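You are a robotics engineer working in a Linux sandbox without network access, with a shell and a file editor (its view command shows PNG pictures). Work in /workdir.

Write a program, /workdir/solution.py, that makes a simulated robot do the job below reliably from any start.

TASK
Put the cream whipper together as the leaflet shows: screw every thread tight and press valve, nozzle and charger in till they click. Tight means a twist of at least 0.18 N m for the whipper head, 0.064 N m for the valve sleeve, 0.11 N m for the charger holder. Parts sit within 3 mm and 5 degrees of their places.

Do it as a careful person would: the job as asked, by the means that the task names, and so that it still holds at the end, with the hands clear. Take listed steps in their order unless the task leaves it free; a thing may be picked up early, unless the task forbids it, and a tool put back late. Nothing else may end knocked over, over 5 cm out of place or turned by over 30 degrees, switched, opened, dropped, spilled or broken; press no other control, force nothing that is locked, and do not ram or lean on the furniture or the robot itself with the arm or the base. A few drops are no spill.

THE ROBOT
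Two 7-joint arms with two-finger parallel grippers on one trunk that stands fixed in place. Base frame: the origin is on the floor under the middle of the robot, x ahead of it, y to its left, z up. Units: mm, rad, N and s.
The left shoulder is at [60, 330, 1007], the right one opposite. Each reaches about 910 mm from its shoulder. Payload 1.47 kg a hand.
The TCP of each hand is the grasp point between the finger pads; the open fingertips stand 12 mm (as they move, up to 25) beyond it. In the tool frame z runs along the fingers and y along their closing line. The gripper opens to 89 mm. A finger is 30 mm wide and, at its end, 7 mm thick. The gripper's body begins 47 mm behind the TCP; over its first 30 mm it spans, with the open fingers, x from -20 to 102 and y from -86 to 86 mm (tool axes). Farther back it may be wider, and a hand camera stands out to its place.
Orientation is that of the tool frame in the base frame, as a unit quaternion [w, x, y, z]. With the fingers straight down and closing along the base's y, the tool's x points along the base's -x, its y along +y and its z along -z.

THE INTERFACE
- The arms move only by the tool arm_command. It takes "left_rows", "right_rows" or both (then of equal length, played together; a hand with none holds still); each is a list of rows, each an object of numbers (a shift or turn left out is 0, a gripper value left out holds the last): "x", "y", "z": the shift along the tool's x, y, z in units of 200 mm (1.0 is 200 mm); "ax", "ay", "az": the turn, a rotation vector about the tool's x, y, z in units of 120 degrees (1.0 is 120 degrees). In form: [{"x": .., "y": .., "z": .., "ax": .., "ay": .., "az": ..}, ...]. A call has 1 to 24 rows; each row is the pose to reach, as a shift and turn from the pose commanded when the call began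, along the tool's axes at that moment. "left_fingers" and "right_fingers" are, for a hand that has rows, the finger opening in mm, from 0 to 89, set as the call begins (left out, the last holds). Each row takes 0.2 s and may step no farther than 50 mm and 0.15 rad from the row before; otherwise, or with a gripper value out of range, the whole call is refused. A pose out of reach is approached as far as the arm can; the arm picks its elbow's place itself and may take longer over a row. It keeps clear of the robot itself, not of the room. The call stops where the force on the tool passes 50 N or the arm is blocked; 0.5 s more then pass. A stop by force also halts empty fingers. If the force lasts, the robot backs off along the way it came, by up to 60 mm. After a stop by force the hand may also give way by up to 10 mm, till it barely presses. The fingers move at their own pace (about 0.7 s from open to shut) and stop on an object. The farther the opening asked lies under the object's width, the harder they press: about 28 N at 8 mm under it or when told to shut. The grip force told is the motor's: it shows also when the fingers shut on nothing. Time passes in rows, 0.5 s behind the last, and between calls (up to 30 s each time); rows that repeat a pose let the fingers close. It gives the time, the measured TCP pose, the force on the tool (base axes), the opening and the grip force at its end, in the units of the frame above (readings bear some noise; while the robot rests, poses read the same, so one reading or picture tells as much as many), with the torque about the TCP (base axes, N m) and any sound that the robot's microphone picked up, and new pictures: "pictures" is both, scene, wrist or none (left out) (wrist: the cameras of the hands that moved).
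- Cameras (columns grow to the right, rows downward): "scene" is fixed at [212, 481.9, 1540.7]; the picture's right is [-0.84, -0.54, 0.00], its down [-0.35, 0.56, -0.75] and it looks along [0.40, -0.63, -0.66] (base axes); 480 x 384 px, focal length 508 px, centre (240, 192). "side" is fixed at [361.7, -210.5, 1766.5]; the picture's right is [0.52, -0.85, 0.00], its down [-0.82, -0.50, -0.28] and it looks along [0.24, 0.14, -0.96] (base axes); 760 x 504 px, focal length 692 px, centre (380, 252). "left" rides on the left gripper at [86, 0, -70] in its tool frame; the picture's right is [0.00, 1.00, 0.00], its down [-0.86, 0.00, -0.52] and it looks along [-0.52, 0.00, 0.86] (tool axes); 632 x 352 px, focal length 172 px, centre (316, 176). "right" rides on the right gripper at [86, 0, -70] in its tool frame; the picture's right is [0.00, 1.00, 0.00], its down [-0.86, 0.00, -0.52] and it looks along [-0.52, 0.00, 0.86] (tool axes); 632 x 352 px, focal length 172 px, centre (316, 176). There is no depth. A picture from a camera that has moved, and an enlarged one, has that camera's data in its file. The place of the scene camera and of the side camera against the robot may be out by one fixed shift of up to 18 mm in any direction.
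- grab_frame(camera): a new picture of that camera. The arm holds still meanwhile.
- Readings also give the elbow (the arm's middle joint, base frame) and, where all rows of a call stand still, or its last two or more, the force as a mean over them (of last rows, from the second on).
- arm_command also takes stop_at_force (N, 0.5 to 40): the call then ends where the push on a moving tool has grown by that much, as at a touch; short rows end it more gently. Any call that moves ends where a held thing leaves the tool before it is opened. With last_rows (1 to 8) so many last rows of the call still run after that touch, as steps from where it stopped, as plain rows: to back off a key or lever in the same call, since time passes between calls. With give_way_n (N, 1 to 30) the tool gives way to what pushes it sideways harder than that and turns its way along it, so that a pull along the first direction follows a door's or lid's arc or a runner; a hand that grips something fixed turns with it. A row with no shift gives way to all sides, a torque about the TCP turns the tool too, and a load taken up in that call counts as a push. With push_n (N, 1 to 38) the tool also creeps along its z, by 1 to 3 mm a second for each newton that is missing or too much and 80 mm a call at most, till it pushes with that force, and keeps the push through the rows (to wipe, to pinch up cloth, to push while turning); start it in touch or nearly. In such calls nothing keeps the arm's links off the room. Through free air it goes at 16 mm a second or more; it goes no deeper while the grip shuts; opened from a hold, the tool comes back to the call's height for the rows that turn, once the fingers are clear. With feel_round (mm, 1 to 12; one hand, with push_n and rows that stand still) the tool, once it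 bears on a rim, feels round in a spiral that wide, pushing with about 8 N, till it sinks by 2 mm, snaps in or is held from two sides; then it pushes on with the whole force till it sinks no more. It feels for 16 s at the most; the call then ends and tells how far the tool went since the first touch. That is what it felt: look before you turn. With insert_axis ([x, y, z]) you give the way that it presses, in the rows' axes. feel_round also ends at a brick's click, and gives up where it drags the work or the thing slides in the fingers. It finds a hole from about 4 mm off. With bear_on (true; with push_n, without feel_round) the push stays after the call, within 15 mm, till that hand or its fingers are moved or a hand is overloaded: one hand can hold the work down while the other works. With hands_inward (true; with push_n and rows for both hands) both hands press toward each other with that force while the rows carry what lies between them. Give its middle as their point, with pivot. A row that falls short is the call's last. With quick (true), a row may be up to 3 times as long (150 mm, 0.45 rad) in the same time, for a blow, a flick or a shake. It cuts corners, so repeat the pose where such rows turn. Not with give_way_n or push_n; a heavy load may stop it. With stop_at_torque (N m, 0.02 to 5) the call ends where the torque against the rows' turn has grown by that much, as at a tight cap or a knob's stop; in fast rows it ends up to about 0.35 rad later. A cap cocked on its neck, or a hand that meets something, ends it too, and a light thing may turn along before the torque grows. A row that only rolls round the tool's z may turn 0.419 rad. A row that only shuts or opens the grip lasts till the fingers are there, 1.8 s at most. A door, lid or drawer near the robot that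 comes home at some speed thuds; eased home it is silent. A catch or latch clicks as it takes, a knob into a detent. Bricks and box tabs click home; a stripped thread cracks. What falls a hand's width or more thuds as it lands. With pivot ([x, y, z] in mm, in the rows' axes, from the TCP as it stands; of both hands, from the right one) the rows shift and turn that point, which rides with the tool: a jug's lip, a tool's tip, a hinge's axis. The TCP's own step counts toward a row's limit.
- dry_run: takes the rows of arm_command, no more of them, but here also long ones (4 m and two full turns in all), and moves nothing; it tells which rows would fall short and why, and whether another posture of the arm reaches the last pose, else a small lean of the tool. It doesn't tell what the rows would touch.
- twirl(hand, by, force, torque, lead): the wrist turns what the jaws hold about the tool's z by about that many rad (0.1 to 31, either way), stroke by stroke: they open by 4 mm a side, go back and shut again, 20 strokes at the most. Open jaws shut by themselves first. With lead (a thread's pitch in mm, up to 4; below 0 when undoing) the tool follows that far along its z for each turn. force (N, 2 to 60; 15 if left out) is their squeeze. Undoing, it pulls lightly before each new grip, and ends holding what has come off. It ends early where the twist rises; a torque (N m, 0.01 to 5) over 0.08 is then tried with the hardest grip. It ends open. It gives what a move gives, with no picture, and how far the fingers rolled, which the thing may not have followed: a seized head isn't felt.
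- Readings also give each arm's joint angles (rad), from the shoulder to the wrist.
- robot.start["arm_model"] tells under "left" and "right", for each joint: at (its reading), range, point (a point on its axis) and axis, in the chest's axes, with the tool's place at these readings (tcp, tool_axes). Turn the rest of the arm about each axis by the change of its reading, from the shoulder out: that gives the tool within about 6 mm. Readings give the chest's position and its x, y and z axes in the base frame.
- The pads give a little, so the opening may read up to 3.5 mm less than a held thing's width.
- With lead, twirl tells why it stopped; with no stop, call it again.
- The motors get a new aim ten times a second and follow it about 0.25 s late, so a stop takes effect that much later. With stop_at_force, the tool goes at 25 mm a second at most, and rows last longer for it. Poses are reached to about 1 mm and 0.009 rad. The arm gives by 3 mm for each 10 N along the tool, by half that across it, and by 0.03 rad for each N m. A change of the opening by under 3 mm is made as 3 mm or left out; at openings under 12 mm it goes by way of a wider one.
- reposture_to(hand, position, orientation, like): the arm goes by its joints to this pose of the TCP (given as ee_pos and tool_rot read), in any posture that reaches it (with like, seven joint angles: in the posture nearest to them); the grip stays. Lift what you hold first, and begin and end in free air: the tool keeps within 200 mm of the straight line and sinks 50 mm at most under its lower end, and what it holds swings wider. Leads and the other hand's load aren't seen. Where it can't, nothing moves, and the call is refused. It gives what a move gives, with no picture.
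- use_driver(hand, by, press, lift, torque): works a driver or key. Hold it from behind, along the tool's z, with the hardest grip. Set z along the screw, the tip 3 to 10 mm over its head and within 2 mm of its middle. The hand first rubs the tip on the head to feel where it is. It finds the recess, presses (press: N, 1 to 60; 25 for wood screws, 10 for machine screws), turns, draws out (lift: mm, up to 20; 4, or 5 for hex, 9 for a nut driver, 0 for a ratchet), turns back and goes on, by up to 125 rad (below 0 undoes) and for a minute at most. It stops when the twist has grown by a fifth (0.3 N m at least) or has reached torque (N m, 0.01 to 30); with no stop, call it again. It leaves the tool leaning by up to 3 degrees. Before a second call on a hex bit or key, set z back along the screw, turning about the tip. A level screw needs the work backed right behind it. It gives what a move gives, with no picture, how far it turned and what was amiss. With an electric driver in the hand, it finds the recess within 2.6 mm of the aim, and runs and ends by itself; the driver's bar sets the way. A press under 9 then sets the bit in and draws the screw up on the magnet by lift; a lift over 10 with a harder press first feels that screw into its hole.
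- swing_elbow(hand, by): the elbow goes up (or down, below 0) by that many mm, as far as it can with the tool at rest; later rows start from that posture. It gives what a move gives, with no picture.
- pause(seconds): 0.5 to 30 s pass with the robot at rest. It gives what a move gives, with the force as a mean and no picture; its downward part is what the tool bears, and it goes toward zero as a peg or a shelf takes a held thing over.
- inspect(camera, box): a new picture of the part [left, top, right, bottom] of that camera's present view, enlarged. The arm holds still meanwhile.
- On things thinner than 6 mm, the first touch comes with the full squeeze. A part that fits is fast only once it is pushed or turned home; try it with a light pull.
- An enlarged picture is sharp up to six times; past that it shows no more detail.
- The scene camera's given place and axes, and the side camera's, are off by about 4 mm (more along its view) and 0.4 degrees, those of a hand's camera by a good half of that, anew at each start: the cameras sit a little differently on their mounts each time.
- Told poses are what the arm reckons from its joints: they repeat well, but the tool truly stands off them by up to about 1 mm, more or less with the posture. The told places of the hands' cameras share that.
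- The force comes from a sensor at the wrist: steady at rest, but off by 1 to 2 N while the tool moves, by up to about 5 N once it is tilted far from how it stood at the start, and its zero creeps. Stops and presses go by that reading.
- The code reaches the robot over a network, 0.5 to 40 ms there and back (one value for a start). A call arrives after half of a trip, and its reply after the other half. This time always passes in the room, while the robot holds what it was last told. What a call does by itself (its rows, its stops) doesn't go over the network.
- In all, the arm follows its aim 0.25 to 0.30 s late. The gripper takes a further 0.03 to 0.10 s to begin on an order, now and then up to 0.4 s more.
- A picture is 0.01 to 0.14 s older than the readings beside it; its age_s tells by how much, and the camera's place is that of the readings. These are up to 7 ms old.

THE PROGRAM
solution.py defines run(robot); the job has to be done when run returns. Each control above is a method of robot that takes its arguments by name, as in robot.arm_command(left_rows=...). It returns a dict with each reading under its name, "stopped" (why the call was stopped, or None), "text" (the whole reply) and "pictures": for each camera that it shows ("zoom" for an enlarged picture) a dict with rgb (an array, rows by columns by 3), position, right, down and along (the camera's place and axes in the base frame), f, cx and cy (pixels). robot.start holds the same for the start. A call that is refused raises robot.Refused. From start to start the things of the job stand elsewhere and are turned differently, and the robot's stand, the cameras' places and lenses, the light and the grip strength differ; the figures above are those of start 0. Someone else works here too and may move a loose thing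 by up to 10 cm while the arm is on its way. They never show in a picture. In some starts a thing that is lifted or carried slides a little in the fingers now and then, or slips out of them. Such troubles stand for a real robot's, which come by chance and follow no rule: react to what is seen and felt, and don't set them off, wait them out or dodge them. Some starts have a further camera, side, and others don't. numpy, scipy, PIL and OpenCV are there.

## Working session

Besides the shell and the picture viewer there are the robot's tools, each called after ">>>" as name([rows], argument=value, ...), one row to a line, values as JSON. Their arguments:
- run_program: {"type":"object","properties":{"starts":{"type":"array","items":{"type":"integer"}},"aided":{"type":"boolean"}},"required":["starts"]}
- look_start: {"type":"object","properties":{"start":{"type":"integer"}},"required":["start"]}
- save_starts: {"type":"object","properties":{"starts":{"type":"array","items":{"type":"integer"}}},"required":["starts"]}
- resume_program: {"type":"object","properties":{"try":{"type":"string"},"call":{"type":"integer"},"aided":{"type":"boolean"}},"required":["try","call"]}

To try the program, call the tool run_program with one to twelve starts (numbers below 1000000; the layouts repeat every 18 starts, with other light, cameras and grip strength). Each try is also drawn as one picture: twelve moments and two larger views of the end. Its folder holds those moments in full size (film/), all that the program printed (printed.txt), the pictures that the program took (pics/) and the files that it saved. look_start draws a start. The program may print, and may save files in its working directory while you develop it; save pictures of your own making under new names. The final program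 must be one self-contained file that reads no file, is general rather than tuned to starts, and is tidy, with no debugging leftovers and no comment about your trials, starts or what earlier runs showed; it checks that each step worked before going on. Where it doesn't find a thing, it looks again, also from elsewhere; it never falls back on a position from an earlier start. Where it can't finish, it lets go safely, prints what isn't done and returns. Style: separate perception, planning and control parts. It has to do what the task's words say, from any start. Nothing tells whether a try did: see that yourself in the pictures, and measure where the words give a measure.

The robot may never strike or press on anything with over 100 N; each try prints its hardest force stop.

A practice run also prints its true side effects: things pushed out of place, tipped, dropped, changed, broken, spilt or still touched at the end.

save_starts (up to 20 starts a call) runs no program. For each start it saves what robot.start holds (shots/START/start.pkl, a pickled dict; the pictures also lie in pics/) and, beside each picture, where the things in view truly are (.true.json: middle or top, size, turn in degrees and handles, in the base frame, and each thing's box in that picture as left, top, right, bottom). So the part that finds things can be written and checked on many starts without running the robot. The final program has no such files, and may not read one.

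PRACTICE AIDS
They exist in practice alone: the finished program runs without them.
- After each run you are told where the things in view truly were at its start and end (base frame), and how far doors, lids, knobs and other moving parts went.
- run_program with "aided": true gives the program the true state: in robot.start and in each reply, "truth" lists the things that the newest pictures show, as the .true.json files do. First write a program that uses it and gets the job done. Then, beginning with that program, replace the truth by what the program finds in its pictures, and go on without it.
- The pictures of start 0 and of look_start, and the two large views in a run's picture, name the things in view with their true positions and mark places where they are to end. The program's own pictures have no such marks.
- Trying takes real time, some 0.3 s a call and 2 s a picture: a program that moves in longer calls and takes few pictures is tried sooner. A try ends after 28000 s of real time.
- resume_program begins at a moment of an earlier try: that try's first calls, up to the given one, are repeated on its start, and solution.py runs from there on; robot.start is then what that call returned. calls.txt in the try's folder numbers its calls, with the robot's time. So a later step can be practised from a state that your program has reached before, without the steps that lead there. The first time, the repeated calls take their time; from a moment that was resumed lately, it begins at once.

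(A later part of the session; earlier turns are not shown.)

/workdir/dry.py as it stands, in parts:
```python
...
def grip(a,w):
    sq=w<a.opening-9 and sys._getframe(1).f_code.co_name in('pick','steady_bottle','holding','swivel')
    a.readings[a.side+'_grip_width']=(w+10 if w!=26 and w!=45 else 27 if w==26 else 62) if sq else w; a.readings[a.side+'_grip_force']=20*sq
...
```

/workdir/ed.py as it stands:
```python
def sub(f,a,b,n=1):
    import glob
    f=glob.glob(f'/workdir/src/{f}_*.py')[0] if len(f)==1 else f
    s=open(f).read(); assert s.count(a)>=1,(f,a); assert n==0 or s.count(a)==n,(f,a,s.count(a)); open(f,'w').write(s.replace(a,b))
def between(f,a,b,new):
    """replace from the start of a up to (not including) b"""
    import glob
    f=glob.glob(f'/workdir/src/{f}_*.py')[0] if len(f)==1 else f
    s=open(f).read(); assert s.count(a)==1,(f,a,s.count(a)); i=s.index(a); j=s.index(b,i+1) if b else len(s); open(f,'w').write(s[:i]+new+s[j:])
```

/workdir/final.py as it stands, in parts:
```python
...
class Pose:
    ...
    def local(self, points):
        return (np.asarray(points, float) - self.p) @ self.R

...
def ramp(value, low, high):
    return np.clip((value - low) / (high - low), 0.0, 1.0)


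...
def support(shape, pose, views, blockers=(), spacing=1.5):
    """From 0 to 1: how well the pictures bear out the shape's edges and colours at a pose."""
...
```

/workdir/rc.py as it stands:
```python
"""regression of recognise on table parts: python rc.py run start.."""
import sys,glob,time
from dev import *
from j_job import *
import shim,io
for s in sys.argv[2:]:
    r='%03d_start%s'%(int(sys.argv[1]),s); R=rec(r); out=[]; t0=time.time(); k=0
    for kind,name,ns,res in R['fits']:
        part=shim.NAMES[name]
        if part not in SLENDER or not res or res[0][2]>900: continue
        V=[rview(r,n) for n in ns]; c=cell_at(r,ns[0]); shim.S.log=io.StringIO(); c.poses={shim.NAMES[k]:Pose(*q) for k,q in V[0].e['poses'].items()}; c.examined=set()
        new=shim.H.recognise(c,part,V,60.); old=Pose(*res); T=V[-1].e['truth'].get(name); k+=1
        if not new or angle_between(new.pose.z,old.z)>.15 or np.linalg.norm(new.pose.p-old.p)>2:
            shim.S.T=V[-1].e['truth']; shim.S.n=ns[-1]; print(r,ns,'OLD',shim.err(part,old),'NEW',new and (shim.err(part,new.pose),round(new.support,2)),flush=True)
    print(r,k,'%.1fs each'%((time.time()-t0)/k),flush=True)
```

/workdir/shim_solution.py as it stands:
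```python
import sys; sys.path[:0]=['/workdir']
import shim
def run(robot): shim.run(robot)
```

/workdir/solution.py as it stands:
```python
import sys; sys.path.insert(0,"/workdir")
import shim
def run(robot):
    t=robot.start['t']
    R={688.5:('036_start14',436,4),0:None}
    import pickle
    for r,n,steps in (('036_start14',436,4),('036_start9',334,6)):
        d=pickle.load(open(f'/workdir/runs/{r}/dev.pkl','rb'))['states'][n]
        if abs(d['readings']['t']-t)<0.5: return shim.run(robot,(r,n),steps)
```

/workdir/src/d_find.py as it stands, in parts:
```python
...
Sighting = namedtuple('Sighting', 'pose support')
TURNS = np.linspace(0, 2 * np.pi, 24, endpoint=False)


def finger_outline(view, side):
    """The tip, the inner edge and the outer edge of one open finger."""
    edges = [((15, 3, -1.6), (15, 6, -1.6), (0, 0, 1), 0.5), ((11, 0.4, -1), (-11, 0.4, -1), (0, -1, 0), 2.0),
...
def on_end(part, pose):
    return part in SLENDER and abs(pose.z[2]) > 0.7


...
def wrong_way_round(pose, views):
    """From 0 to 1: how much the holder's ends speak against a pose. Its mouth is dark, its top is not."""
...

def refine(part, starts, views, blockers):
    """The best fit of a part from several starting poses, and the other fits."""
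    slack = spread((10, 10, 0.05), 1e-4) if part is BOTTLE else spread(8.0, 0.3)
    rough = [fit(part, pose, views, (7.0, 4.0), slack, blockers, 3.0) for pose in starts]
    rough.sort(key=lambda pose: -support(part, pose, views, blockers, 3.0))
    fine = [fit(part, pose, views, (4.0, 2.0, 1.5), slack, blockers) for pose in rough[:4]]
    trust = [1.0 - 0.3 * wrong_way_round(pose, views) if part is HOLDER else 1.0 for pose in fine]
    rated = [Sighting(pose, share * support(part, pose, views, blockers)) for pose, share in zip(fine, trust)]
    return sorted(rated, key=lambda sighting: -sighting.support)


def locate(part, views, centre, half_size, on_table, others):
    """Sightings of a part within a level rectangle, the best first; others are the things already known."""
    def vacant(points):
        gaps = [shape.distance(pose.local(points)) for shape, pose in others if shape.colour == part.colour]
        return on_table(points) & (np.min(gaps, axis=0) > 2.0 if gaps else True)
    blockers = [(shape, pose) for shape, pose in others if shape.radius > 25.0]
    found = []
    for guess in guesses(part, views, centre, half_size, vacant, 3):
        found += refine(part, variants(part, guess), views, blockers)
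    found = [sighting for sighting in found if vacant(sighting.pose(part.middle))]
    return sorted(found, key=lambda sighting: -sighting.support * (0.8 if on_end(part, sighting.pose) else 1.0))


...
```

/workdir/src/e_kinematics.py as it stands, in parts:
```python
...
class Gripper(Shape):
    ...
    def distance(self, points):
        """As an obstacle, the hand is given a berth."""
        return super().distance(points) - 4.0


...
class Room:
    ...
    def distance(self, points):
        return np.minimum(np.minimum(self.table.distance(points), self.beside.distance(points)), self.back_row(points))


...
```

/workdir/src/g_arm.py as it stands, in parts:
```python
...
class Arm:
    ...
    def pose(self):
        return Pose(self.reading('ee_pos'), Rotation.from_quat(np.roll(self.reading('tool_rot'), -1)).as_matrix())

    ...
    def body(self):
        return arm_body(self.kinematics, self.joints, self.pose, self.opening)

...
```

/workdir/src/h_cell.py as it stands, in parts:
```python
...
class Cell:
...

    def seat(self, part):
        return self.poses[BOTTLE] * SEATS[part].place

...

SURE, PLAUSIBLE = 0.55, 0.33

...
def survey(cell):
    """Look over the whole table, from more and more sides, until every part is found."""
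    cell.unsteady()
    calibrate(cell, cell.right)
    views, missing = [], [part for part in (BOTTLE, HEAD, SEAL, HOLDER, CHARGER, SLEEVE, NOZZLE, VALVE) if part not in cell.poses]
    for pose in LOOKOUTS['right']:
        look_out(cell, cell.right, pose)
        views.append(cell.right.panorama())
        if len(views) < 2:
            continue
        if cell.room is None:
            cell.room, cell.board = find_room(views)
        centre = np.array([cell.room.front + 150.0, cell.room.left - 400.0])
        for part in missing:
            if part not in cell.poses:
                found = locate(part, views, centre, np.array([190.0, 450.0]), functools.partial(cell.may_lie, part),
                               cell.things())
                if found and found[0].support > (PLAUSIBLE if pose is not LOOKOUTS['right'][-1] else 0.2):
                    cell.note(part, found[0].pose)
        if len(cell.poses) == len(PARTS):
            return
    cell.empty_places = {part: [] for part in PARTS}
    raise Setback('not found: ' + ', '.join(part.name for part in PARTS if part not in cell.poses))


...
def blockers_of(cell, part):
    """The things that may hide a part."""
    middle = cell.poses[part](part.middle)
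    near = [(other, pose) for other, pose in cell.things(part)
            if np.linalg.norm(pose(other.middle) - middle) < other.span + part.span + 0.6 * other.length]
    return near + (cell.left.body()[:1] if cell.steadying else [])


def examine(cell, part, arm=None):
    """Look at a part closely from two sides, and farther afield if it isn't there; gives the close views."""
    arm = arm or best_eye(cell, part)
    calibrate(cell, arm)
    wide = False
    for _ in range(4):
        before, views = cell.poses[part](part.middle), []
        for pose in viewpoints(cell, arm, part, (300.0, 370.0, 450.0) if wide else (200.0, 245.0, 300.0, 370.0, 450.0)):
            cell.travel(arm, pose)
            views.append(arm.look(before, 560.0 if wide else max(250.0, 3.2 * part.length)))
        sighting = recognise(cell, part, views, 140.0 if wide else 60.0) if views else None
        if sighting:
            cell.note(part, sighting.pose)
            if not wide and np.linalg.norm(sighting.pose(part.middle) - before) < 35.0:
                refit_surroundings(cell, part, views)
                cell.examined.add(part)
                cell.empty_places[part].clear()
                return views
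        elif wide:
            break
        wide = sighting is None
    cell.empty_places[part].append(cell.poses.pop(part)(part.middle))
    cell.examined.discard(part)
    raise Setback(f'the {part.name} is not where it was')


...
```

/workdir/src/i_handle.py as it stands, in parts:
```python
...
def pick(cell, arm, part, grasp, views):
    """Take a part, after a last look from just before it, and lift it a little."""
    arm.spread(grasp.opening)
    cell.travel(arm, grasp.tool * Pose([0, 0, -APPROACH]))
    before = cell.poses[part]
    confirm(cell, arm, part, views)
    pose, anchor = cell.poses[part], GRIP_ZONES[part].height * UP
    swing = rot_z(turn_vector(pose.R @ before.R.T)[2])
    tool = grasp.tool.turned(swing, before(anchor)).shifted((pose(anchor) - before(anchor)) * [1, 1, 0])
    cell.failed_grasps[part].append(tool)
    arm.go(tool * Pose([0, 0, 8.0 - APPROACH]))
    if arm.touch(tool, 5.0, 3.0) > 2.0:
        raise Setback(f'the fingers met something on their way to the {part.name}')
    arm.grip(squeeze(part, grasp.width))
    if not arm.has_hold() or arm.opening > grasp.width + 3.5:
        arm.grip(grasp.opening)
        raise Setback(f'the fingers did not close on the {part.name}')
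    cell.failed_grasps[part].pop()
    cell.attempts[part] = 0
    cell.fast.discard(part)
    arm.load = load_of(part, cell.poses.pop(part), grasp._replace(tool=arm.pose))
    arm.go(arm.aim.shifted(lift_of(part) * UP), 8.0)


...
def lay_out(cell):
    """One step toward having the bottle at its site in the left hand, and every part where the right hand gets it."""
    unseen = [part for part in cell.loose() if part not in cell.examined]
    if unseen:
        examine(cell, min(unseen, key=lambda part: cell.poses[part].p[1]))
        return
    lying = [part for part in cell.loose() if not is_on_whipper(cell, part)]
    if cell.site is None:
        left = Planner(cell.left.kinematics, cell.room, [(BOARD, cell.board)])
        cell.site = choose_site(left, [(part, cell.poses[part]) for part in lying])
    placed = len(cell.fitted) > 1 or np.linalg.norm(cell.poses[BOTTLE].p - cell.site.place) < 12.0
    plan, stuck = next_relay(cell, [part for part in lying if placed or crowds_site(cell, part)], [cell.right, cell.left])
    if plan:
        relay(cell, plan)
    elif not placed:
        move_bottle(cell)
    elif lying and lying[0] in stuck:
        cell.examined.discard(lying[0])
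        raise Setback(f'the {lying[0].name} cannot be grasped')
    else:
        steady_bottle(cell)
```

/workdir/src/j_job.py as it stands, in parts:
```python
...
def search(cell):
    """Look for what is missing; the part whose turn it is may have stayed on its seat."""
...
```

View /workdir/view/a.png

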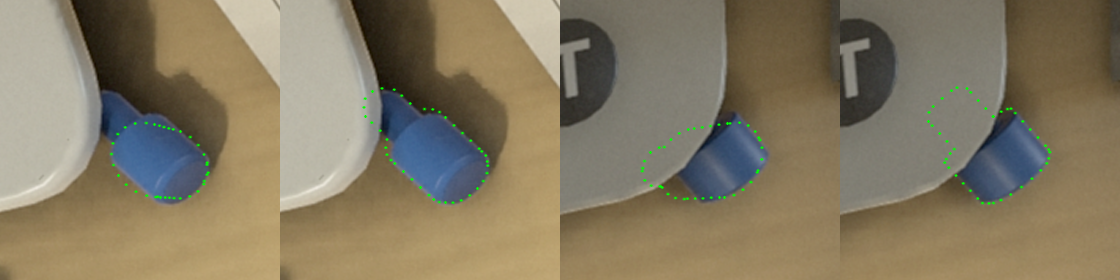

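```bash
cd /workdir; cat > /tmp/e8.py <<'E'
import sys; sys.path.insert(0,'/workdir')
from ed import *
sub('d',"""def refine(part, starts, views, blockers):
    \"\"\"The best fit of a part from several starting poses, and the other fits.\"\"\"""","""def credit(part, pose, views):
    \"\"\"How likely a pose is: parts do not sink into the table and seldom stand on end on it.\"\"\"
    height = pose(part.skin)[:, 2].min() - TABLE
    doubt = 0.3 * ramp(-height, 3.5, 8.0) + 0.18 * (on_end(part, pose) and height < 50.0)
    return 1.0 - doubt - (0.3 * wrong_way_round(pose, views) if part is HOLDER else 0.0)


def refine(part, starts, views, blockers):
    \"\"\"Fits of a part from several starting poses, the best first.\"\"\"""")
between('d',"    trust = [1.0 - 0.3","    return sorted(rated","""    rated = [Sighting(pose, credit(part, pose, views) * support(part, pose, views, blockers)) for pose in fine]
""")
sub('d',"key=lambda sighting: -sighting.support * (0.8 if on_end(part, sighting.pose) else 1.0))","key=lambda sighting: -sighting.support)")
sub('h',"""    return near + (cell.left.body()[:1] if cell.steadying else [])
""","""    if SCALE.distance(cell.room.scale.local(middle)) < part.span + 10.0:
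        near.append((SCALE, cell.room.scale))
    return near + (cell.left.body()[:1] if cell.steadying else [])
""")
E
python /tmp/e8.py; (OMP_NUM_THREADS=1 timeout 560 python rc.py 36 6 7 8 9 10 11 > /tmp/d0.txt 2>&1 & OMP_NUM_THREADS=1 timeout 560 python rc.py 35 0 1 2 3 4 5 > /tmp/d1.txt 2>&1; wait); cut -c1-230 /tmp/d0.txt /tmp/d1.txt | grep OLD;  (OMP_NUM_THREADS=1 python sv.py all 35 > /tmp/d0.txt 2>&1 & OMP_NUM_THREADS=1 python sv.py all 36 > /tmp/d1.txt 2>&1; wait); cat /tmp/d0.txt /tmp/d1.txt | sed 's/0\././g' | cut -c5-
```

```text
036_start9 [336, 338] OLD valve at [ 677.  -239.9  786.7] tilt90 az119 ERR[ 2.  -4.9 -4.3] t180 NEW ('valve at [ 675.3 -235.6  791. ] tilt180 az115 ERR[ 0.3 -0.6 -0. ] t180', np.float64(0.79))
036_start9 [831, 834] OLD sleeve at [ 598.8 -445.2  792. ] tilt158 az-72 ERR[ 0.8 -5.2 -6. ] t0 NEW ('sleeve at [ 597.3 -440.2  798. ] tilt0 az-0 ERR[-0.7 -0.2  0. ] t0', np.float64(0.55))
035_start1 [51, 53] OLD nozzle at [608.9 109.  789. ] tilt90 az54 ERR[-0.1  0.   1. ] t90 NEW ('nozzle at [607.3 110.3 789. ] tilt90 az52 ERR[-1.7  1.3  1. ] t90', np.float64(0.95))
035_start1 [146, 148] OLD nozzle at [609.6 108.3 789. ] tilt90 az53 ERR[ 0.6 -0.7  1. ] t90 NEW ('nozzle at [607.6 109.9 789. ] tilt90 az52 ERR[-1.4  0.9  1. ] t90', np.float64(0.93))
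035_start2 [622, 624] OLD holder at [ 559.2 -469.1  793.3] tilt90 az1 ERR[ 1.2  0.9 -0.7] t90 NEW ('holder at [ 557.3 -469.2  793.4] tilt90 az-179 ERR[-0.7  0.8 -0.6] t90', np.float64(0.64))
035_start3 [33, 35] OLD holder at [ 557.1 -113.2  793.3] tilt90 az-38 ERR[ 1.1 -0.2 -0.7] t90 NEW ('holder at [ 555.9 -112.2  793.4] tilt90 az143 ERR[-0.1  0.8 -0.6] t90', np.float64(0.73))
035_start4 [30, 33] OLD holder at [ 485.7 -224.3  796. ] tilt86 az130 ERR[-1.3  0.7  2. ] t90 NEW ('holder at [ 486.6 -224.5  793.4] tilt90 az-52 ERR[-0.4  0.5 -0.6] t90', np.float64(0.74))
035_start4 [95, 98] OLD holder at [ 485.6 -223.7  796.1] tilt86 az131 ERR[-1.4  1.3  2.1] t90 NEW ('holder at [ 486.8 -224.5  793.3] tilt90 az-51 ERR[-0.2  0.5 -0.7] t90', np.float64(0.67))
035_start4 [286, 288] OLD sleeve at [573.7 -42.3 801. ] tilt90 az78 ERR[-0.3  0.7 -0. ] t90 NEW ('sleeve at [571.9 -35.8 800.6] tilt6 az0 ERR[-2.1  7.2 -0.4] t90', np.float64(0.33))
035_start5 [56, 58] OLD holder at [568.7 236.4 793.3] tilt90 az161 ERR[-1.3  0.4 -0.7] t90 NEW ('holder at [570.7 235.4 793.4] tilt90 az-19 ERR[ 0.7 -0.6 -0.6] t90', np.float64(0.82))
start0 bot e1 s.70/.00 hea e2 s.80/.23 sea e2 s.96/.00 hol e1 s.86/.22 cha e2 s.93/.17 sle e2 s.71/.36 noz e1 s.98/.53 val e1 s.93/.00
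start1 bot e1 s.62/.22 hea e3 s.81/.00 sea e1 s.97/.00 hol e1 s.81/.32 cha e1 s.93/.45 sle e2 s.96/.31 noz e2 s.94/.53 val e1 s.89/.00
start2 bot e1 s.63/.17 hea e1 s.79/.20 sea e1 s.95/.00 hol e1 s.77/.21 cha e4 s.79/.61 sle e1 s.72/.30 noz e1 s.97/.50 val e1 s.93/.00
start3 bot e2 s.67/.23 hea e2 s.80/.00 sea e2 s.96/.00 hol e2 s.67/.11 cha e6 s.87/.35 sle e3 s.71/.30 noz e5 s.92/.53 val e3 s.92/.00
start4 bot e1 s.59/.19 hea e2 s.82/.19 sea e2 s.98/.00 hol e2 s.64/.29 cha e1 s.88/.53 sle e3 s.75/.25 noz e1 s.91/.50 val e1 s.75/.00
start5 bot e2 s.67/.00 hea e2 s.77/.20 sea e2 s.97/.00 hol e1 s.77/.15 cha e2 s.86/.46 sle e3 s.73/.30 noz e1 s.92/.49 val e1 s.92/.00
start6 bot e2 s.73/.00 hea e1 s.91/.25 sea e1 s.97/.00 hol e0 s.81/.11 cha e1 s.88/.24 sle e1 s.67/.15 noz e1 s.98/.62 val e1 s.95/.00
start7 bot e3 s.71/.00 hea e4 s.83/.26 sea e3 s.96/.00 hol e4 s.93/.47 cha e3 s.88/.16 sle e2 s.74/.21 noz e4 s.92/.54 val e3 s.89/.00
start8 bot e1 s.63/.23 hea e3 s.72/.24 sea e3 s.97/.00 hol e4 s.79/.24 cha e2 s.70/.28 sle e2 s.69/.22 noz e5 s.96/.43 val e4 s.82/.00
start9 bot e1 s.66/.25 hea e2 s.85/.17 sea e2 s.98/.00 hol e1 s.77/.21 cha e2 s.87/.17 sle e1 s.82/.35 noz e2 s.96/.48 val e2 s.97/.00
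start10 bot e1 s.70/.00 hea e1 s.80/.24 sea e1 s.97/.00 hol e2 s.70/.23 cha e1 s.85/.29 sle e1 s.61/.21 noz e2 s.96/.51 val e1 s.94/.00
start11 bot e1 s.68/.00 hea e2 s.79/.00 sea e3 s.97/.00 hol e3 s.78/.20 cha e3 s.90/.24 sle e3 s.62/.19 noz e5 s.94/.60 val e3 s.92/.00
start12 bot e2 s.73/.10 hea e2 s.84/.25 sea e2 s.95/.00 hol e2 s.90/.19 cha e3 s.81/.51 sle e2 s.71/.22 noz e3 s.81/.60 val e2 s.80/.00
start13 bot e4 s.66/.22 hea e6 s.69/.20 sea e4 s.97/.00 hol e4 s.59/.00 cha e5 s.93/.31 sle e4 s.79/.19 noz e5 s.87/.51 val e5 s.97/.00
start14 bot e1 s.71/.00 hea e2 s.79/.21 sea e2 s.97/.00 hol e2 s.76/.23 cha e3 s.93/.38 sle e2 s.73/.17 noz e2 s.96/.59 val e3 s.93/.00
start15 bot e2 s.67/.19 hea e1 s.79/.00 sea e2 s.99/.00 hol e2 s.85/.20 cha e1 s.81/.21 sle e2 s.62/.26 noz e2 s.96/.52 val e1 s.89/.00
start16 bot e1 s.61/.21 hea e2 s.77/.18 sea e2 s.94/.00 hol e2 s.81/.34 cha e3 s.74/.53 sle e5 s.62/.25 noz e2 s.74/.56 val e2 s.92/.00
start17 bot e2 s.70/.00 hea e1 s.79/.24 sea e2 s.97/.00 hol e4 s.82/.15 cha e2 s.68/.38 sle e2 s.62/.31 noz e2 s.97/.56 val e2 s.92/.00
```

```bash
cd /workdir; python lg.py 35 4 278 295 | cut -c1-150; python - <<'E'
import glob,re,collections,numpy as np
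D=collections.defaultdict(list)
for d in sorted(glob.glob('runs/03[56]_start*')):
    last={}
    for l in open(d+'/log.txt'):
        m=re.search(r'see (\w+) at \[(.*?)\].*ERR\[(.*?)\].* s(\S+) ',l)
        if m:
            e=np.linalg.norm(np.array(m[3].split(),float)); z=float(m[2].split()[2])
            D[m[1],z>890].append((float(m[4]),e,d[5:]+l.split()[1]))
for k,v in sorted(D.items()):
    v.sort(); print(k,len(v),'med %.2f'%np.median([a for a,_,_ in v]),' '.join('%.2f(e%.0f)'%(a,e) for a,e,_ in v[:6]))
E
```

```text
== 035_start4
280  see valve at [ 540.6 -352.1 940.5] tilt5 az-64 ERR[ 0.6 -0.1 -0.5] t1 s0.98 [277, 280]
280  whipper s0.67 head at [ 556.7 -359.1 920. ] tilt0 az-52 ERR[-0.3 0.9 0. ] t0 dyaw3
280 >> The valve is fitted.
284  see sleeve NONE [282, 284]
288  see sleeve at [573.7 -42.3 801. ] tilt90 az78 ERR[-0.3 0.7 -0. ] t90 s0.74 [286, 288]
292  see sleeve at [573.9 -41.7 801. ] tilt90 az79 ERR[-0.1 1.3 -0. ] t90 s0.73 [290, 292]
292 PICK right sleeve cost1.8 open30 lean8
295  confirm sleeve at [574.5 -41.9 800.9] tilt90 az78 ERR[ 0.5 1.1 -0.1] t90
('bottle', False) 39 med 0.62 0.53(e1) 0.53(e1) 0.54(e1) 0.59(e1) 0.59(e1) 0.59(e1)
('charger', False) 73 med 0.87 0.53(e3) 0.54(e11) 0.75(e1) 0.77(e1) 0.77(e1) 0.77(e2)
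('charger', True) 55 med 0.77 0.72(e1) 0.72(e3) 0.72(e3) 0.73(e1) 0.73(e2) 0.73(e4)
('head', False) 38 med 0.79 0.76(e0) 0.76(e1) 0.76(e1) 0.76(e2) 0.77(e0) 0.77(e1)
('head', True) 30 med 0.77 0.73(e1) 0.73(e1) 0.74(e0) 0.74(e1) 0.74(e1) 0.74(e2)
('holder', False) 59 med 0.75 0.53(e1) 0.62(e1) 0.62(e3) 0.64(e1) 0.64(e1) 0.64(e2)
('holder', True) 25 med 0.73 0.67(e1) 0.67(e1) 0.68(e1) 0.68(e1) 0.68(e1) 0.68(e1)
('nozzle', False) 68 med 0.91 0.76(e1) 0.78(e1) 0.79(e1) 0.79(e2) 0.81(e1) 0.82(e1)
('nozzle', True) 13 med 0.80 0.67(e2) 0.69(e1) 0.71(e0) 0.71(e2) 0.74(e1) 0.80(e1)
('seal', False) 49 med 0.96 0.95(e0) 0.95(e0) 0.95(e0) 0.95(e0) 0.95(e0) 0.95(e1)
('seal', True) 19 med 0.96 0.33(e125) 0.95(e0) 0.95(e1) 0.95(e1) 0.95(e1) 0.96(e0)
('sleeve', False) 53 med 0.73 0.63(e0) 0.63(e0) 0.63(e0) 0.63(e1) 0.65(e1) 0.67(e0)
('sleeve', True) 24 med 0.67 0.57(e0) 0.58(e1) 0.62(e1) 0.62(e1) 0.62(e1) 0.63(e1)
('valve', False) 64 med 0.94 0.64(e7) 0.68(e1) 0.79(e1) 0.79(e1) 0.80(e1) 0.81(e2)
('valve', True) 181 med 0.97 0.90(e7) 0.90(e8) 0.90(e8) 0.90(e8) 0.90(e8) 0.90(e8)
```

```bash
cd /workdir; cat > /tmp/e9.py <<'E'
import sys; sys.path.insert(0,'/workdir')
from ed import *
sub('d',"TURNS = np.linspace(0, 2 * np.pi, 24, endpoint=False)\n","""TURNS = np.linspace(0, 2 * np.pi, 24, endpoint=False)

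# The support that a part in plain view gets; shiny and black parts show their edges less well.
USUAL_SUPPORT = {BOTTLE: 0.62, SEAL: 0.95, HEAD: 0.78, VALVE: 0.93, SLEEVE: 0.7, NOZZLE: 0.9, CHARGER: 0.83, HOLDER: 0.73}
""")
sub('d',"""    rated = [Sighting(pose, credit(part, pose, views) * support(part, pose, views, blockers)) for pose in fine]
""","""    rated = [Sighting(pose, credit(part, pose, views) * support(part, pose, views, blockers) / USUAL_SUPPORT[part])
             for pose in fine]
""")
sub('d',"Fits of a part from several starting poses, the best first.","Fits of a part from several starting poses, the best first, with their support as a share of the usual.")
sub('h',"SURE, PLAUSIBLE = 0.55, 0.33","SURE, PLAUSIBLE, FAINT = 0.75, 0.52, 0.38")
sub('h',"(PLAUSIBLE if pose is not LOOKOUTS['right'][-1] else 0.2)","(FAINT if pose is LOOKOUTS['right'][-1] else SURE)")
sub('h',"""    def seat(self, part):""","""    def forget(self, part):
        \"\"\"Give up a part's place as mistaken, so that the next search looks elsewhere first.\"\"\"
        self.empty_places[part].append(self.poses.pop(part)(part.middle))
        self.examined.discard(part)

    def seat(self, part):""")
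sub('h',"""    cell.empty_places[part].append(cell.poses.pop(part)(part.middle))
    cell.examined.discard(part)
    raise""","""    cell.forget(part)
    raise""")
sub('h',"""                cell.empty_places[part].clear()
""","")
sub('i',"""    cell.attempts[part] = 0
""","""    cell.empty_places[part].clear()
    cell.attempts[part] = 0
""")
sub('i',"""        arm.grip(grasp.opening)
        raise""","""        arm.grip(grasp.opening)
        if len(cell.failed_grasps[part]) % 3 == 0:
            cell.forget(part)
        raise""")
sub('i',"""        cell.examined.discard(lying[0])
""","""        cell.forget(lying[0])
""")
E
python /tmp/e9.py; cp shim_solution.py solution.py; OMP_NUM_THREADS=1 ALL=1 python dry.py 4
```

```text
4 bot>0.0 hea>0.4 noz>0.3 hol>0.1 sea0.0 hea0.0 swivel val0.3 press val>3.2 val0.2 val>3.2 <Setback: the valve cannot be laid down there.> val0.2 val>3.2 val0.1 val>3.2 val0.1 val>3.2 <Setback: the valve cannot be laid down there.> val0.1 val>3.2 val0.1 val>3.2 val0.1 val>3.2 val0.2 val>3.2 val0.2 val>3.2 val0.1 val>3.2 val0.1 val>3.2 val0.2 val>3.2 <Setback: the valve cannot be laid down there.> val0.1 val>3.2 val0.1 val>3.2 <Setback: the valve cannot be laid down there.> val0.2 val>3.2 val0.2 val>3.2 val0.1 val>3.2 val0.1 <Not fitted: valve, sleeve, nozzle, charger, holder.> | 104s route 41s sim 2343s
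```

>>> run_program(starts=[19,20,21,22,23,24,25,26,27,31,32,18], aided=true)

```text
start 19: the program ran to its end; ended at 1082 s after 647 calls; force stops 0; side effects: none; picture: runs/041_start19/film.png
truly, at the start (base frame, mm): whipper bottle middle [708.0, -292.0, 847.0], turned -96.0 degrees; red seal middle [531.0, -135.0, 785.0], turned -108.0 degrees; whipper head middle [686.0, -177.0, 800.0], turned 105.0 degrees; blue valve middle [600.0, -190.0, 787.0], turned 87.0 degrees; valve sleeve middle [693.0, 129.0, 791.0], turned 126.0 degrees; star nozzle middle [609.0, 109.0, 788.0], turned 143.0 degrees; cream charger middle [542.0, 27.0, 789.0], turned 171.0 degrees; charger holder middle [726.0, 74.0, 803.0], turned 98.0 degrees
truly, at the end (base frame, mm): whipper bottle middle [622.0, -307.0, 847.0], turned -93.0 degrees; red seal middle [623.0, -307.0, 913.0], turned 168.0 degrees; whipper head middle [631.0, -309.0, 920.0], turned -104.0 degrees; blue valve middle [626.0, -292.0, 941.0], turned -115.0 degrees; valve sleeve middle [626.0, -292.0, 946.0], turned -105.0 degrees; star nozzle middle [626.0, -292.0, 974.0], turned -129.0 degrees; cream charger middle [618.0, -322.0, 964.0], turned -138.0 degrees; charger holder middle [619.0, -321.0, 966.0], turned 115.0 degrees
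truly, parts that move: kitchen scale tare button slides from 0 (shut) to 2 (open) mm: -0 at the start, -0 to -0 on the way, -0 at the end; blender speed dial turns from 0 (shut) to 135 (open) degrees: 0 at the start, 0 to 0 on the way, 0 at the end

start 20: the program ran to its end; ended at 946 s after 591 calls; force stops 0; side effects: none; picture: runs/041_start20/film.png
truly, at the start (base frame, mm): whipper bottle middle [611.0, -212.0, 847.0], turned -86.0 degrees; red seal middle [491.0, -156.0, 785.0], turned 5.0 degrees; whipper head middle [612.0, -6.0, 810.0], turned 124.0 degrees; blue valve middle [466.0, 182.0, 787.0], turned 81.0 degrees; valve sleeve middle [671.0, -85.0, 791.0], turned 152.0 degrees; star nozzle middle [465.0, 89.0, 798.0], turned -19.0 degrees; cream charger middle [553.0, 183.0, 789.0], turned -9.0 degrees; charger holder middle [660.0, 106.0, 793.0], turned -13.0 degrees; whipper parts board middle [545.0, 25.0, 794.0], turned -90.0 degrees
truly, at the end (base frame, mm): whipper bottle middle [528.0, -380.0, 847.0], turned -84.0 degrees; red seal middle [529.0, -379.0, 913.0], turned 27.0 degrees; whipper head middle [537.0, -379.0, 920.0], turned -86.0 degrees; blue valve middle [527.0, -364.0, 941.0], turned -25.0 degrees; valve sleeve middle [527.0, -364.0, 946.0], turned -87.0 degrees; star nozzle middle [527.0, -364.0, 974.0], turned -106.0 degrees; cream charger middle [529.0, -395.0, 964.0], turned -143.0 degrees; charger holder middle [529.0, -394.0, 966.0], turned 47.0 degrees; freezer door middle [618.0, 608.0, 1265.0], turned to 0.0 degrees (shut 0.0, open 112.0)
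truly, parts that move: freezer door turns from 0 (shut) to 112 (open) degrees: 0 at the start, 0 to 0 on the way, 0 at the end; kitchen scale tare button slides from 0 (shut) to 2 (open) mm: -0 at the start, -0 to -0 on the way, -0 at the end; blender speed dial turns from 0 (shut) to 135 (open) degrees: 0 at the start, 0 to 0 on the way, 0 at the end

start 21: the program ran to its end; ended at 957 s after 597 calls; force stops 0; side effects: none; picture: runs/041_start21/film.png
truly, at the start (base frame, mm): whipper bottle middle [711.0, -235.0, 847.0], turned -111.0 degrees; red seal middle [662.0, -58.0, 795.0], turned 132.0 degrees; whipper head middle [664.0, -138.0, 800.0], turned 89.0 degrees; blue valve middle [511.0, 136.0, 787.0], turned 127.0 degrees; valve sleeve middle [618.0, 160.0, 791.0], turned -20.0 degrees; star nozzle middle [531.0, 66.0, 788.0], turned -8.0 degrees; cream charger middle [671.0, 179.0, 789.0], turned -131.0 degrees; charger holder middle [556.0, -113.0, 794.0], turned -127.0 degrees
truly, at the end (base frame, mm): whipper bottle middle [626.0, -306.0, 847.0], turned -115.0 degrees; red seal middle [627.0, -307.0, 913.0], turned 144.0 degrees; whipper head middle [635.0, -304.0, 920.0], turned -73.0 degrees; blue valve middle [622.0, -291.0, 941.0], turned -71.0 degrees; valve sleeve middle [622.0, -291.0, 946.0], turned 16.0 degrees; star nozzle middle [622.0, -291.0, 974.0], turned 73.0 degrees; cream charger middle [631.0, -321.0, 964.0], turned -98.0 degrees; charger holder middle [631.0, -320.0, 966.0], turned -160.0 degrees
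truly, parts that move: kitchen scale tare button slides from 0 (shut) to 2 (open) mm: -0 at the start, -0 to -0 on the way, -0 at the end; blender speed dial turns from 0 (shut) to 135 (open) degrees: 0 at the start, 0 to 0 on the way, 0 at the end

start 22: the program ran to its end; ended at 898 s after 540 calls; force stops 0; side effects: none; picture: runs/041_start22/film.png
truly, at the start (base frame, mm): whipper bottle middle [620.0, -285.0, 847.0], turned -76.0 degrees; red seal middle [636.0, -163.0, 785.0], turned 90.0 degrees; whipper head middle [479.0, -123.0, 807.0], turned -8.0 degrees; blue valve middle [704.0, -163.0, 787.0], turned 74.0 degrees; valve sleeve middle [580.0, 22.0, 801.0], turned -10.0 degrees; star nozzle middle [510.0, 118.0, 788.0], turned 118.0 degrees; cream charger middle [541.0, -10.0, 799.0], turned 0.0 degrees; charger holder middle [487.0, -225.0, 794.0], turned -142.0 degrees
truly, at the end (base frame, mm): whipper bottle middle [531.0, -380.0, 847.0], turned -79.0 degrees; red seal middle [531.0, -381.0, 913.0], turned 111.0 degrees; whipper head middle [538.0, -384.0, 920.0], turned -118.0 degrees; blue valve middle [538.0, -366.0, 941.0], turned -108.0 degrees; valve sleeve middle [538.0, -366.0, 946.0], turned -108.0 degrees; star nozzle middle [538.0, -366.0, 974.0], turned -3.0 degrees; cream charger middle [523.0, -393.0, 964.0], turned -129.0 degrees; charger holder middle [524.0, -393.0, 966.0], turned -50.0 degrees; freezer door middle [668.0, 558.0, 1265.0], turned to 0.0 degrees (shut 0.0, open 112.0)
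truly, parts that move: freezer door turns from 0 (shut) to 112 (open) degrees: 0 at the start, 0 to 0 on the way, 0 at the end; kitchen scale tare button slides from 0 (shut) to 2 (open) mm: -0 at the start, -0 to -0 on the way, -0 at the end; blender speed dial turns from 0 (shut) to 135 (open) degrees: 0 at the start, 0 to 0 on the way, 0 at the end

start 23: the program ran to its end; ended at 524 s after 323 calls; force stops 0; side effects: whip bottle is still touched; picture: runs/041_start23/film.png
truly, at the start (base frame, mm): whipper bottle middle [597.0, -176.0, 847.0], turned -92.0 degrees; red seal middle [518.0, -201.0, 785.0], turned -20.0 degrees; whipper head middle [630.0, 11.0, 810.0], turned -134.0 degrees; blue valve middle [631.0, 234.0, 787.0], turned 110.0 degrees; valve sleeve middle [523.0, -108.0, 791.0], turned -73.0 degrees; star nozzle middle [444.0, 79.0, 788.0], turned -178.0 degrees; cream charger middle [674.0, -72.0, 789.0], turned 147.0 degrees; charger holder middle [570.0, 236.0, 794.0], turned 71.0 degrees; whipper parts board middle [545.0, 75.0, 794.0], turned -90.0 degrees; kitchen scale tare button middle [704.0, 115.0, 799.0], slid to -0.0 (shut 0.0, open 2.0)
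truly, at the end (base frame, mm): whipper bottle middle [530.0, -380.0, 848.0], turned -94.0 degrees; red seal middle [531.0, -379.0, 913.0], turned 7.0 degrees; whipper head middle [539.0, -381.0, 920.0], turned -99.0 degrees; blue valve middle [533.0, -364.0, 941.0], turned -119.0 degrees; valve sleeve middle [523.0, -108.0, 791.0], turned -73.0 degrees; star nozzle middle [499.0, 82.0, 798.0], turned 90.0 degrees; cream charger middle [674.0, -72.0, 789.0], turned 147.0 degrees; charger holder middle [540.0, 39.0, 804.0], turned 135.0 degrees; whipper parts board middle [545.0, 75.0, 794.0], turned -90.0 degrees; kitchen scale tare button middle [704.0, 115.0, 799.0], slid to -0.0 (shut 0.0, open 2.0); teaspoon middle [792.0, -476.0, 834.0], turned -75.0 degrees; small black cup middle [798.0, -505.0, 808.0], turned -90.0 degrees; leaflet middle [805.0, -165.0, 913.0], turned -90.0 degrees; kitchen scale middle [790.0, 170.0, 789.0], turned -90.0 degrees; pineapple piece middle [925.0, -458.0, 806.0], turned -31.0 degrees; pineapple piece middle [930.0, -451.0, 814.0], turned -24.0 degrees
truly, parts that move: kitchen scale tare button slides from 0 (shut) to 2 (open) mm: -0 at the start, -0 to -0 on the way, -0 at the end; blender speed dial turns from 0 (shut) to 135 (open) degrees: 0 at the start, 0 to 0 on the way, 0 at the end; pulse button slides from 0 (shut) to 3 (open) mm: -0 at the start, -0 to -0 on the way, -0 at the end

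start 24: the program ran to its end; ended at 1065 s after 666 calls; force stops 0; side effects: none; picture: runs/041_start24/film.png
truly, at the start (base frame, mm): whipper bottle middle [670.0, -125.0, 847.0], turned -111.0 degrees; red seal middle [560.0, -31.0, 785.0], turned 66.0 degrees; whipper head middle [528.0, 120.0, 804.0], turned 134.0 degrees; blue valve middle [750.0, 128.0, 787.0], turned -7.0 degrees; valve sleeve middle [688.0, -23.0, 791.0], turned -22.0 degrees; star nozzle middle [576.0, 259.0, 788.0], turned 96.0 degrees; cream charger middle [700.0, 267.0, 789.0], turned 145.0 degrees; charger holder middle [646.0, 157.0, 803.0], turned -113.0 degrees; whipper parts board middle [645.0, 125.0, 794.0], turned -90.0 degrees
truly, at the end (base frame, mm): whipper bottle middle [613.0, -320.0, 847.0], turned -95.0 degrees; red seal middle [613.0, -319.0, 913.0], turned 79.0 degrees; whipper head middle [622.0, -317.0, 920.0], turned -70.0 degrees; blue valve middle [608.0, -305.0, 941.0], turned -133.0 degrees; valve sleeve middle [608.0, -305.0, 946.0], turned -79.0 degrees; star nozzle middle [608.0, -305.0, 974.0], turned -59.0 degrees; cream charger middle [618.0, -334.0, 963.0], turned -16.0 degrees; charger holder middle [618.0, -333.0, 966.0], turned 106.0 degrees
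truly, parts that move: kitchen scale tare button slides from 0 (shut) to 2 (open) mm: -0 at the start, -0 to -0 on the way, -0 at the end; blender speed dial turns from 0 (shut) to 135 (open) degrees: 0 at the start, 0 to 0 on the way, 0 at the end; pulse button slides from 0 (shut) to 3 (open) mm: -0 at the start, -0 to -0 on the way, -0 at the end

start 25: the program ran to its end; ended at 1359 s after 1430 calls; force stops 0; side effects: none; picture: runs/041_start25/film.png
truly, at the start (base frame, mm): whipper bottle middle [625.0, -49.0, 847.0], turned -75.0 degrees; red seal middle [621.0, 66.0, 793.0], turned -4.0 degrees; whipper head middle [509.0, -66.0, 800.0], turned 162.0 degrees; blue valve middle [738.0, 184.0, 787.0], turned -56.0 degrees; valve sleeve middle [461.0, 224.0, 791.0], turned 8.0 degrees; star nozzle middle [491.0, 189.0, 788.0], turned -150.0 degrees; cream charger middle [546.0, 267.0, 799.0], turned -105.0 degrees; charger holder middle [702.0, 275.0, 793.0], turned -15.0 degrees; whipper parts board middle [595.0, 175.0, 794.0], turned -90.0 degrees
truly, at the end (base frame, mm): whipper bottle middle [579.0, -334.0, 847.0], turned -75.0 degrees; red seal middle [579.0, -333.0, 913.0], turned -54.0 degrees; whipper head middle [588.0, -334.0, 920.0], turned -94.0 degrees; blue valve middle [581.0, -318.0, 941.0], turned 133.0 degrees; valve sleeve middle [581.0, -318.0, 951.0], turned -107.0 degrees; star nozzle middle [591.0, -6.0, 788.0], turned -69.0 degrees; cream charger middle [649.0, -6.0, 789.0], turned 180.0 degrees; charger holder middle [608.0, -84.0, 794.0], turned -90.0 degrees
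truly, parts that move: kitchen scale tare button slides from 0 (shut) to 2 (open) mm: -0 at the start, -0 to -0 on the way, -0 at the end; blender speed dial turns from 0 (shut) to 135 (open) degrees: 0 at the start, 0 to 0 on the way, 0 at the end; pulse button slides from 0 (shut) to 3 (open) mm: -0 at the start, -0 to -0 on the way, -0 at the end

start 26: the program ran to its end; ended at 951 s after 1141 calls; force stops 0; side effects: none; picture: runs/041_start26/film.png
truly, at the start (base frame, mm): whipper bottle middle [657.0, -213.0, 847.0], turned -80.0 degrees; red seal middle [575.0, 6.0, 791.0], turned 95.0 degrees; whipper head middle [742.0, -81.0, 806.0], turned 175.0 degrees; blue valve middle [661.0, 90.0, 797.0], turned 51.0 degrees; valve sleeve middle [742.0, -169.0, 791.0], turned -178.0 degrees; star nozzle middle [553.0, 181.0, 788.0], turned 74.0 degrees; cream charger middle [581.0, -121.0, 789.0], turned -98.0 degrees; charger holder middle [677.0, 172.0, 794.0], turned 178.0 degrees
truly, at the end (base frame, mm): whipper bottle middle [638.0, -267.0, 847.0], turned -82.0 degrees; red seal middle [657.0, -355.0, 785.0], turned 85.0 degrees; whipper head middle [742.0, -81.0, 806.0], turned 175.0 degrees; blue valve middle [616.0, 32.0, 797.0], turned 0.0 degrees; valve sleeve middle [742.0, -169.0, 791.0], turned -178.0 degrees; star nozzle middle [677.0, -28.0, 798.0], turned 21.0 degrees; cream charger middle [600.0, -386.0, 789.0], turned -135.0 degrees; charger holder middle [657.0, -149.0, 794.0], turned 135.0 degrees
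truly, parts that move: kitchen scale tare button slides from 0 (shut) to 2 (open) mm: -0 at the start, -0 to -0 on the way, -0 at the end; blender speed dial turns from 0 (shut) to 135 (open) degrees: 0 at the start, 0 to 0 on the way, 0 at the end

start 27: the program ran to its end; ended at 1147 s after 719 calls; force stops 0; side effects: none; picture: runs/041_start27/film.png
truly, at the start (base frame, mm): whipper bottle middle [665.0, -282.0, 847.0], turned -79.0 degrees; red seal middle [561.0, 106.0, 785.0], turned 144.0 degrees; whipper head middle [562.0, -231.0, 800.0], turned 82.0 degrees; blue valve middle [707.0, 126.0, 787.0], turned 140.0 degrees; valve sleeve middle [585.0, -4.0, 801.0], turned -42.0 degrees; star nozzle middle [641.0, 133.0, 788.0], turned 148.0 degrees; cream charger middle [734.0, -263.0, 789.0], turned 151.0 degrees; charger holder middle [577.0, -70.0, 803.0], turned 92.0 degrees; whipper parts board middle [625.0, -54.0, 794.0], turned -94.0 degrees; kitchen scale tare button middle [804.0, 15.0, 799.0], slid to -0.0 (shut 0.0, open 2.0)
truly, at the end (base frame, mm): whipper bottle middle [583.0, -339.0, 847.0], turned -30.0 degrees; red seal middle [584.0, -339.0, 913.0], turned 109.0 degrees; whipper head middle [592.0, -340.0, 920.0], turned -94.0 degrees; blue valve middle [585.0, -323.0, 941.0], turned -161.0 degrees; valve sleeve middle [585.0, -323.0, 946.0], turned -105.0 degrees; star nozzle middle [585.0, -323.0, 974.0], turned -71.0 degrees; cream charger middle [582.0, -354.0, 964.0], turned -2.0 degrees; charger holder middle [582.0, -354.0, 966.0], turned -89.0 degrees
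truly, parts that move: kitchen scale tare button slides from 0 (shut) to 2 (open) mm: -0 at the start, -0 to -0 on the way, -0 at the end; blender speed dial turns from 0 (shut) to 135 (open) degrees: 0 at the start, 0 to 0 on the way, 0 at the end; pulse button slides from 0 (shut) to 3 (open) mm: -0 at the start, -0 to -0 on the way, -0 at the end

start 31: the program ran to its end; ended at 1064 s after 634 calls; force stops 0; side effects: none; picture: runs/041_start31/film.png
truly, at the start (base frame, mm): whipper bottle middle [691.0, -221.0, 847.0], turned -87.0 degrees; red seal middle [601.0, -124.0, 785.0], turned -90.0 degrees; whipper head middle [644.0, 199.0, 800.0], turned 82.0 degrees; blue valve middle [529.0, 111.0, 787.0], turned 166.0 degrees; valve sleeve middle [539.0, -105.0, 791.0], turned 170.0 degrees; star nozzle middle [707.0, 151.0, 788.0], turned 148.0 degrees; cream charger middle [760.0, -56.0, 789.0], turned -89.0 degrees; charger holder middle [601.0, -270.0, 793.0], turned 60.0 degrees; whipper parts board middle [645.0, 25.0, 794.0], turned -90.0 degrees
truly, at the end (base frame, mm): whipper bottle middle [628.0, -305.0, 847.0], turned -93.0 degrees; red seal middle [628.0, -304.0, 913.0], turned -82.0 degrees; whipper head middle [636.0, -309.0, 920.0], turned -118.0 degrees; blue valve middle [635.0, -291.0, 941.0], turned -95.0 degrees; valve sleeve middle [635.0, -291.0, 946.0], turned -121.0 degrees; star nozzle middle [636.0, -291.0, 974.0], turned -90.0 degrees; cream charger middle [621.0, -318.0, 964.0], turned -97.0 degrees; charger holder middle [621.0, -318.0, 966.0], turned -159.0 degrees
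truly, parts that move: kitchen scale tare button slides from 0 (shut) to 2 (open) mm: -0 at the start, -0 to -0 on the way, -0 at the end; blender speed dial turns from 0 (shut) to 135 (open) degrees: 0 at the start, 0 to 0 on the way, 0 at the end

start 32: the program ran to its end; ended at 1085 s after 645 calls; force stops 0; side effects: none; picture: runs/041_start32/film.png
truly, at the start (base frame, mm): whipper bottle middle [661.0, -144.0, 847.0], turned -82.0 degrees; red seal middle [741.0, -31.0, 785.0], turned -120.0 degrees; whipper head middle [647.0, 96.0, 810.0], turned -36.0 degrees; blue valve middle [519.0, -7.0, 787.0], turned 119.0 degrees; valve sleeve middle [610.0, -76.0, 791.0], turned 98.0 degrees; star nozzle middle [726.0, 137.0, 799.0], turned 128.0 degrees; cream charger middle [607.0, 298.0, 789.0], turned 111.0 degrees; charger holder middle [524.0, 36.0, 793.0], turned 47.0 degrees; whipper parts board middle [645.0, 125.0, 794.0], turned -90.0 degrees
truly, at the end (base frame, mm): whipper bottle middle [628.0, -305.0, 847.0], turned -83.0 degrees; red seal middle [628.0, -304.0, 913.0], turned 161.0 degrees; whipper head middle [637.0, -304.0, 920.0], turned -86.0 degrees; blue valve middle [627.0, -289.0, 941.0], turned -97.0 degrees; valve sleeve middle [627.0, -289.0, 946.0], turned -84.0 degrees; star nozzle middle [627.0, -289.0, 974.0], turned -105.0 degrees; cream charger middle [629.0, -319.0, 964.0], turned -96.0 degrees; charger holder middle [629.0, -319.0, 966.0], turned -64.0 degrees
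truly, parts that move: kitchen scale tare button slides from 0 (shut) to 2 (open) mm: -0 at the start, -0 to -0 on the way, -0 at the end; blender speed dial turns from 0 (shut) to 135 (open) degrees: 0 at the start, 0 to 0 on the way, 0 at the end

start 18: the program ran to its end; ended at 940 s after 586 calls; force stops 0; side effects: none; picture: runs/041_start18/film.png
truly, at the start (base frame, mm): whipper bottle middle [659.0, -172.0, 847.0], turned -69.0 degrees; red seal middle [489.0, -59.0, 785.0], turned 77.0 degrees; whipper head middle [666.0, -50.0, 802.0], turned -10.0 degrees; blue valve middle [707.0, 148.0, 787.0], turned 72.0 degrees; valve sleeve middle [546.0, -48.0, 791.0], turned -157.0 degrees; star nozzle middle [686.0, 213.0, 788.0], turned 165.0 degrees; cream charger middle [561.0, 47.0, 799.0], turned 178.0 degrees; charger holder middle [647.0, 53.0, 804.0], turned -111.0 degrees; whipper parts board middle [595.0, 75.0, 794.0], turned -90.0 degrees
truly, at the end (base frame, mm): whipper bottle middle [578.0, -336.0, 847.0], turned -73.0 degrees; red seal middle [578.0, -336.0, 913.0], turned 75.0 degrees; whipper head middle [587.0, -336.0, 920.0], turned -90.0 degrees; blue valve middle [578.0, -320.0, 941.0], turned -98.0 degrees; valve sleeve middle [578.0, -320.0, 946.0], turned -104.0 degrees; star nozzle middle [578.0, -321.0, 974.0], turned -110.0 degrees; cream charger middle [578.0, -351.0, 964.0], turned -167.0 degrees; charger holder middle [578.0, -351.0, 966.0], turned -140.0 degrees
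truly, parts that move: kitchen scale tare button slides from 0 (shut) to 2 (open) mm: -0 at the start, -0 to -0 on the way, -0 at the end; blender speed dial turns from 0 (shut) to 135 (open) degrees: 0 at the start, 0 to 0 on the way, 0 at the end; pulse button slides from 0 (shut) to 3 (open) mm: -0 at the start, -0 to -0 on the way, -0 at the end
```

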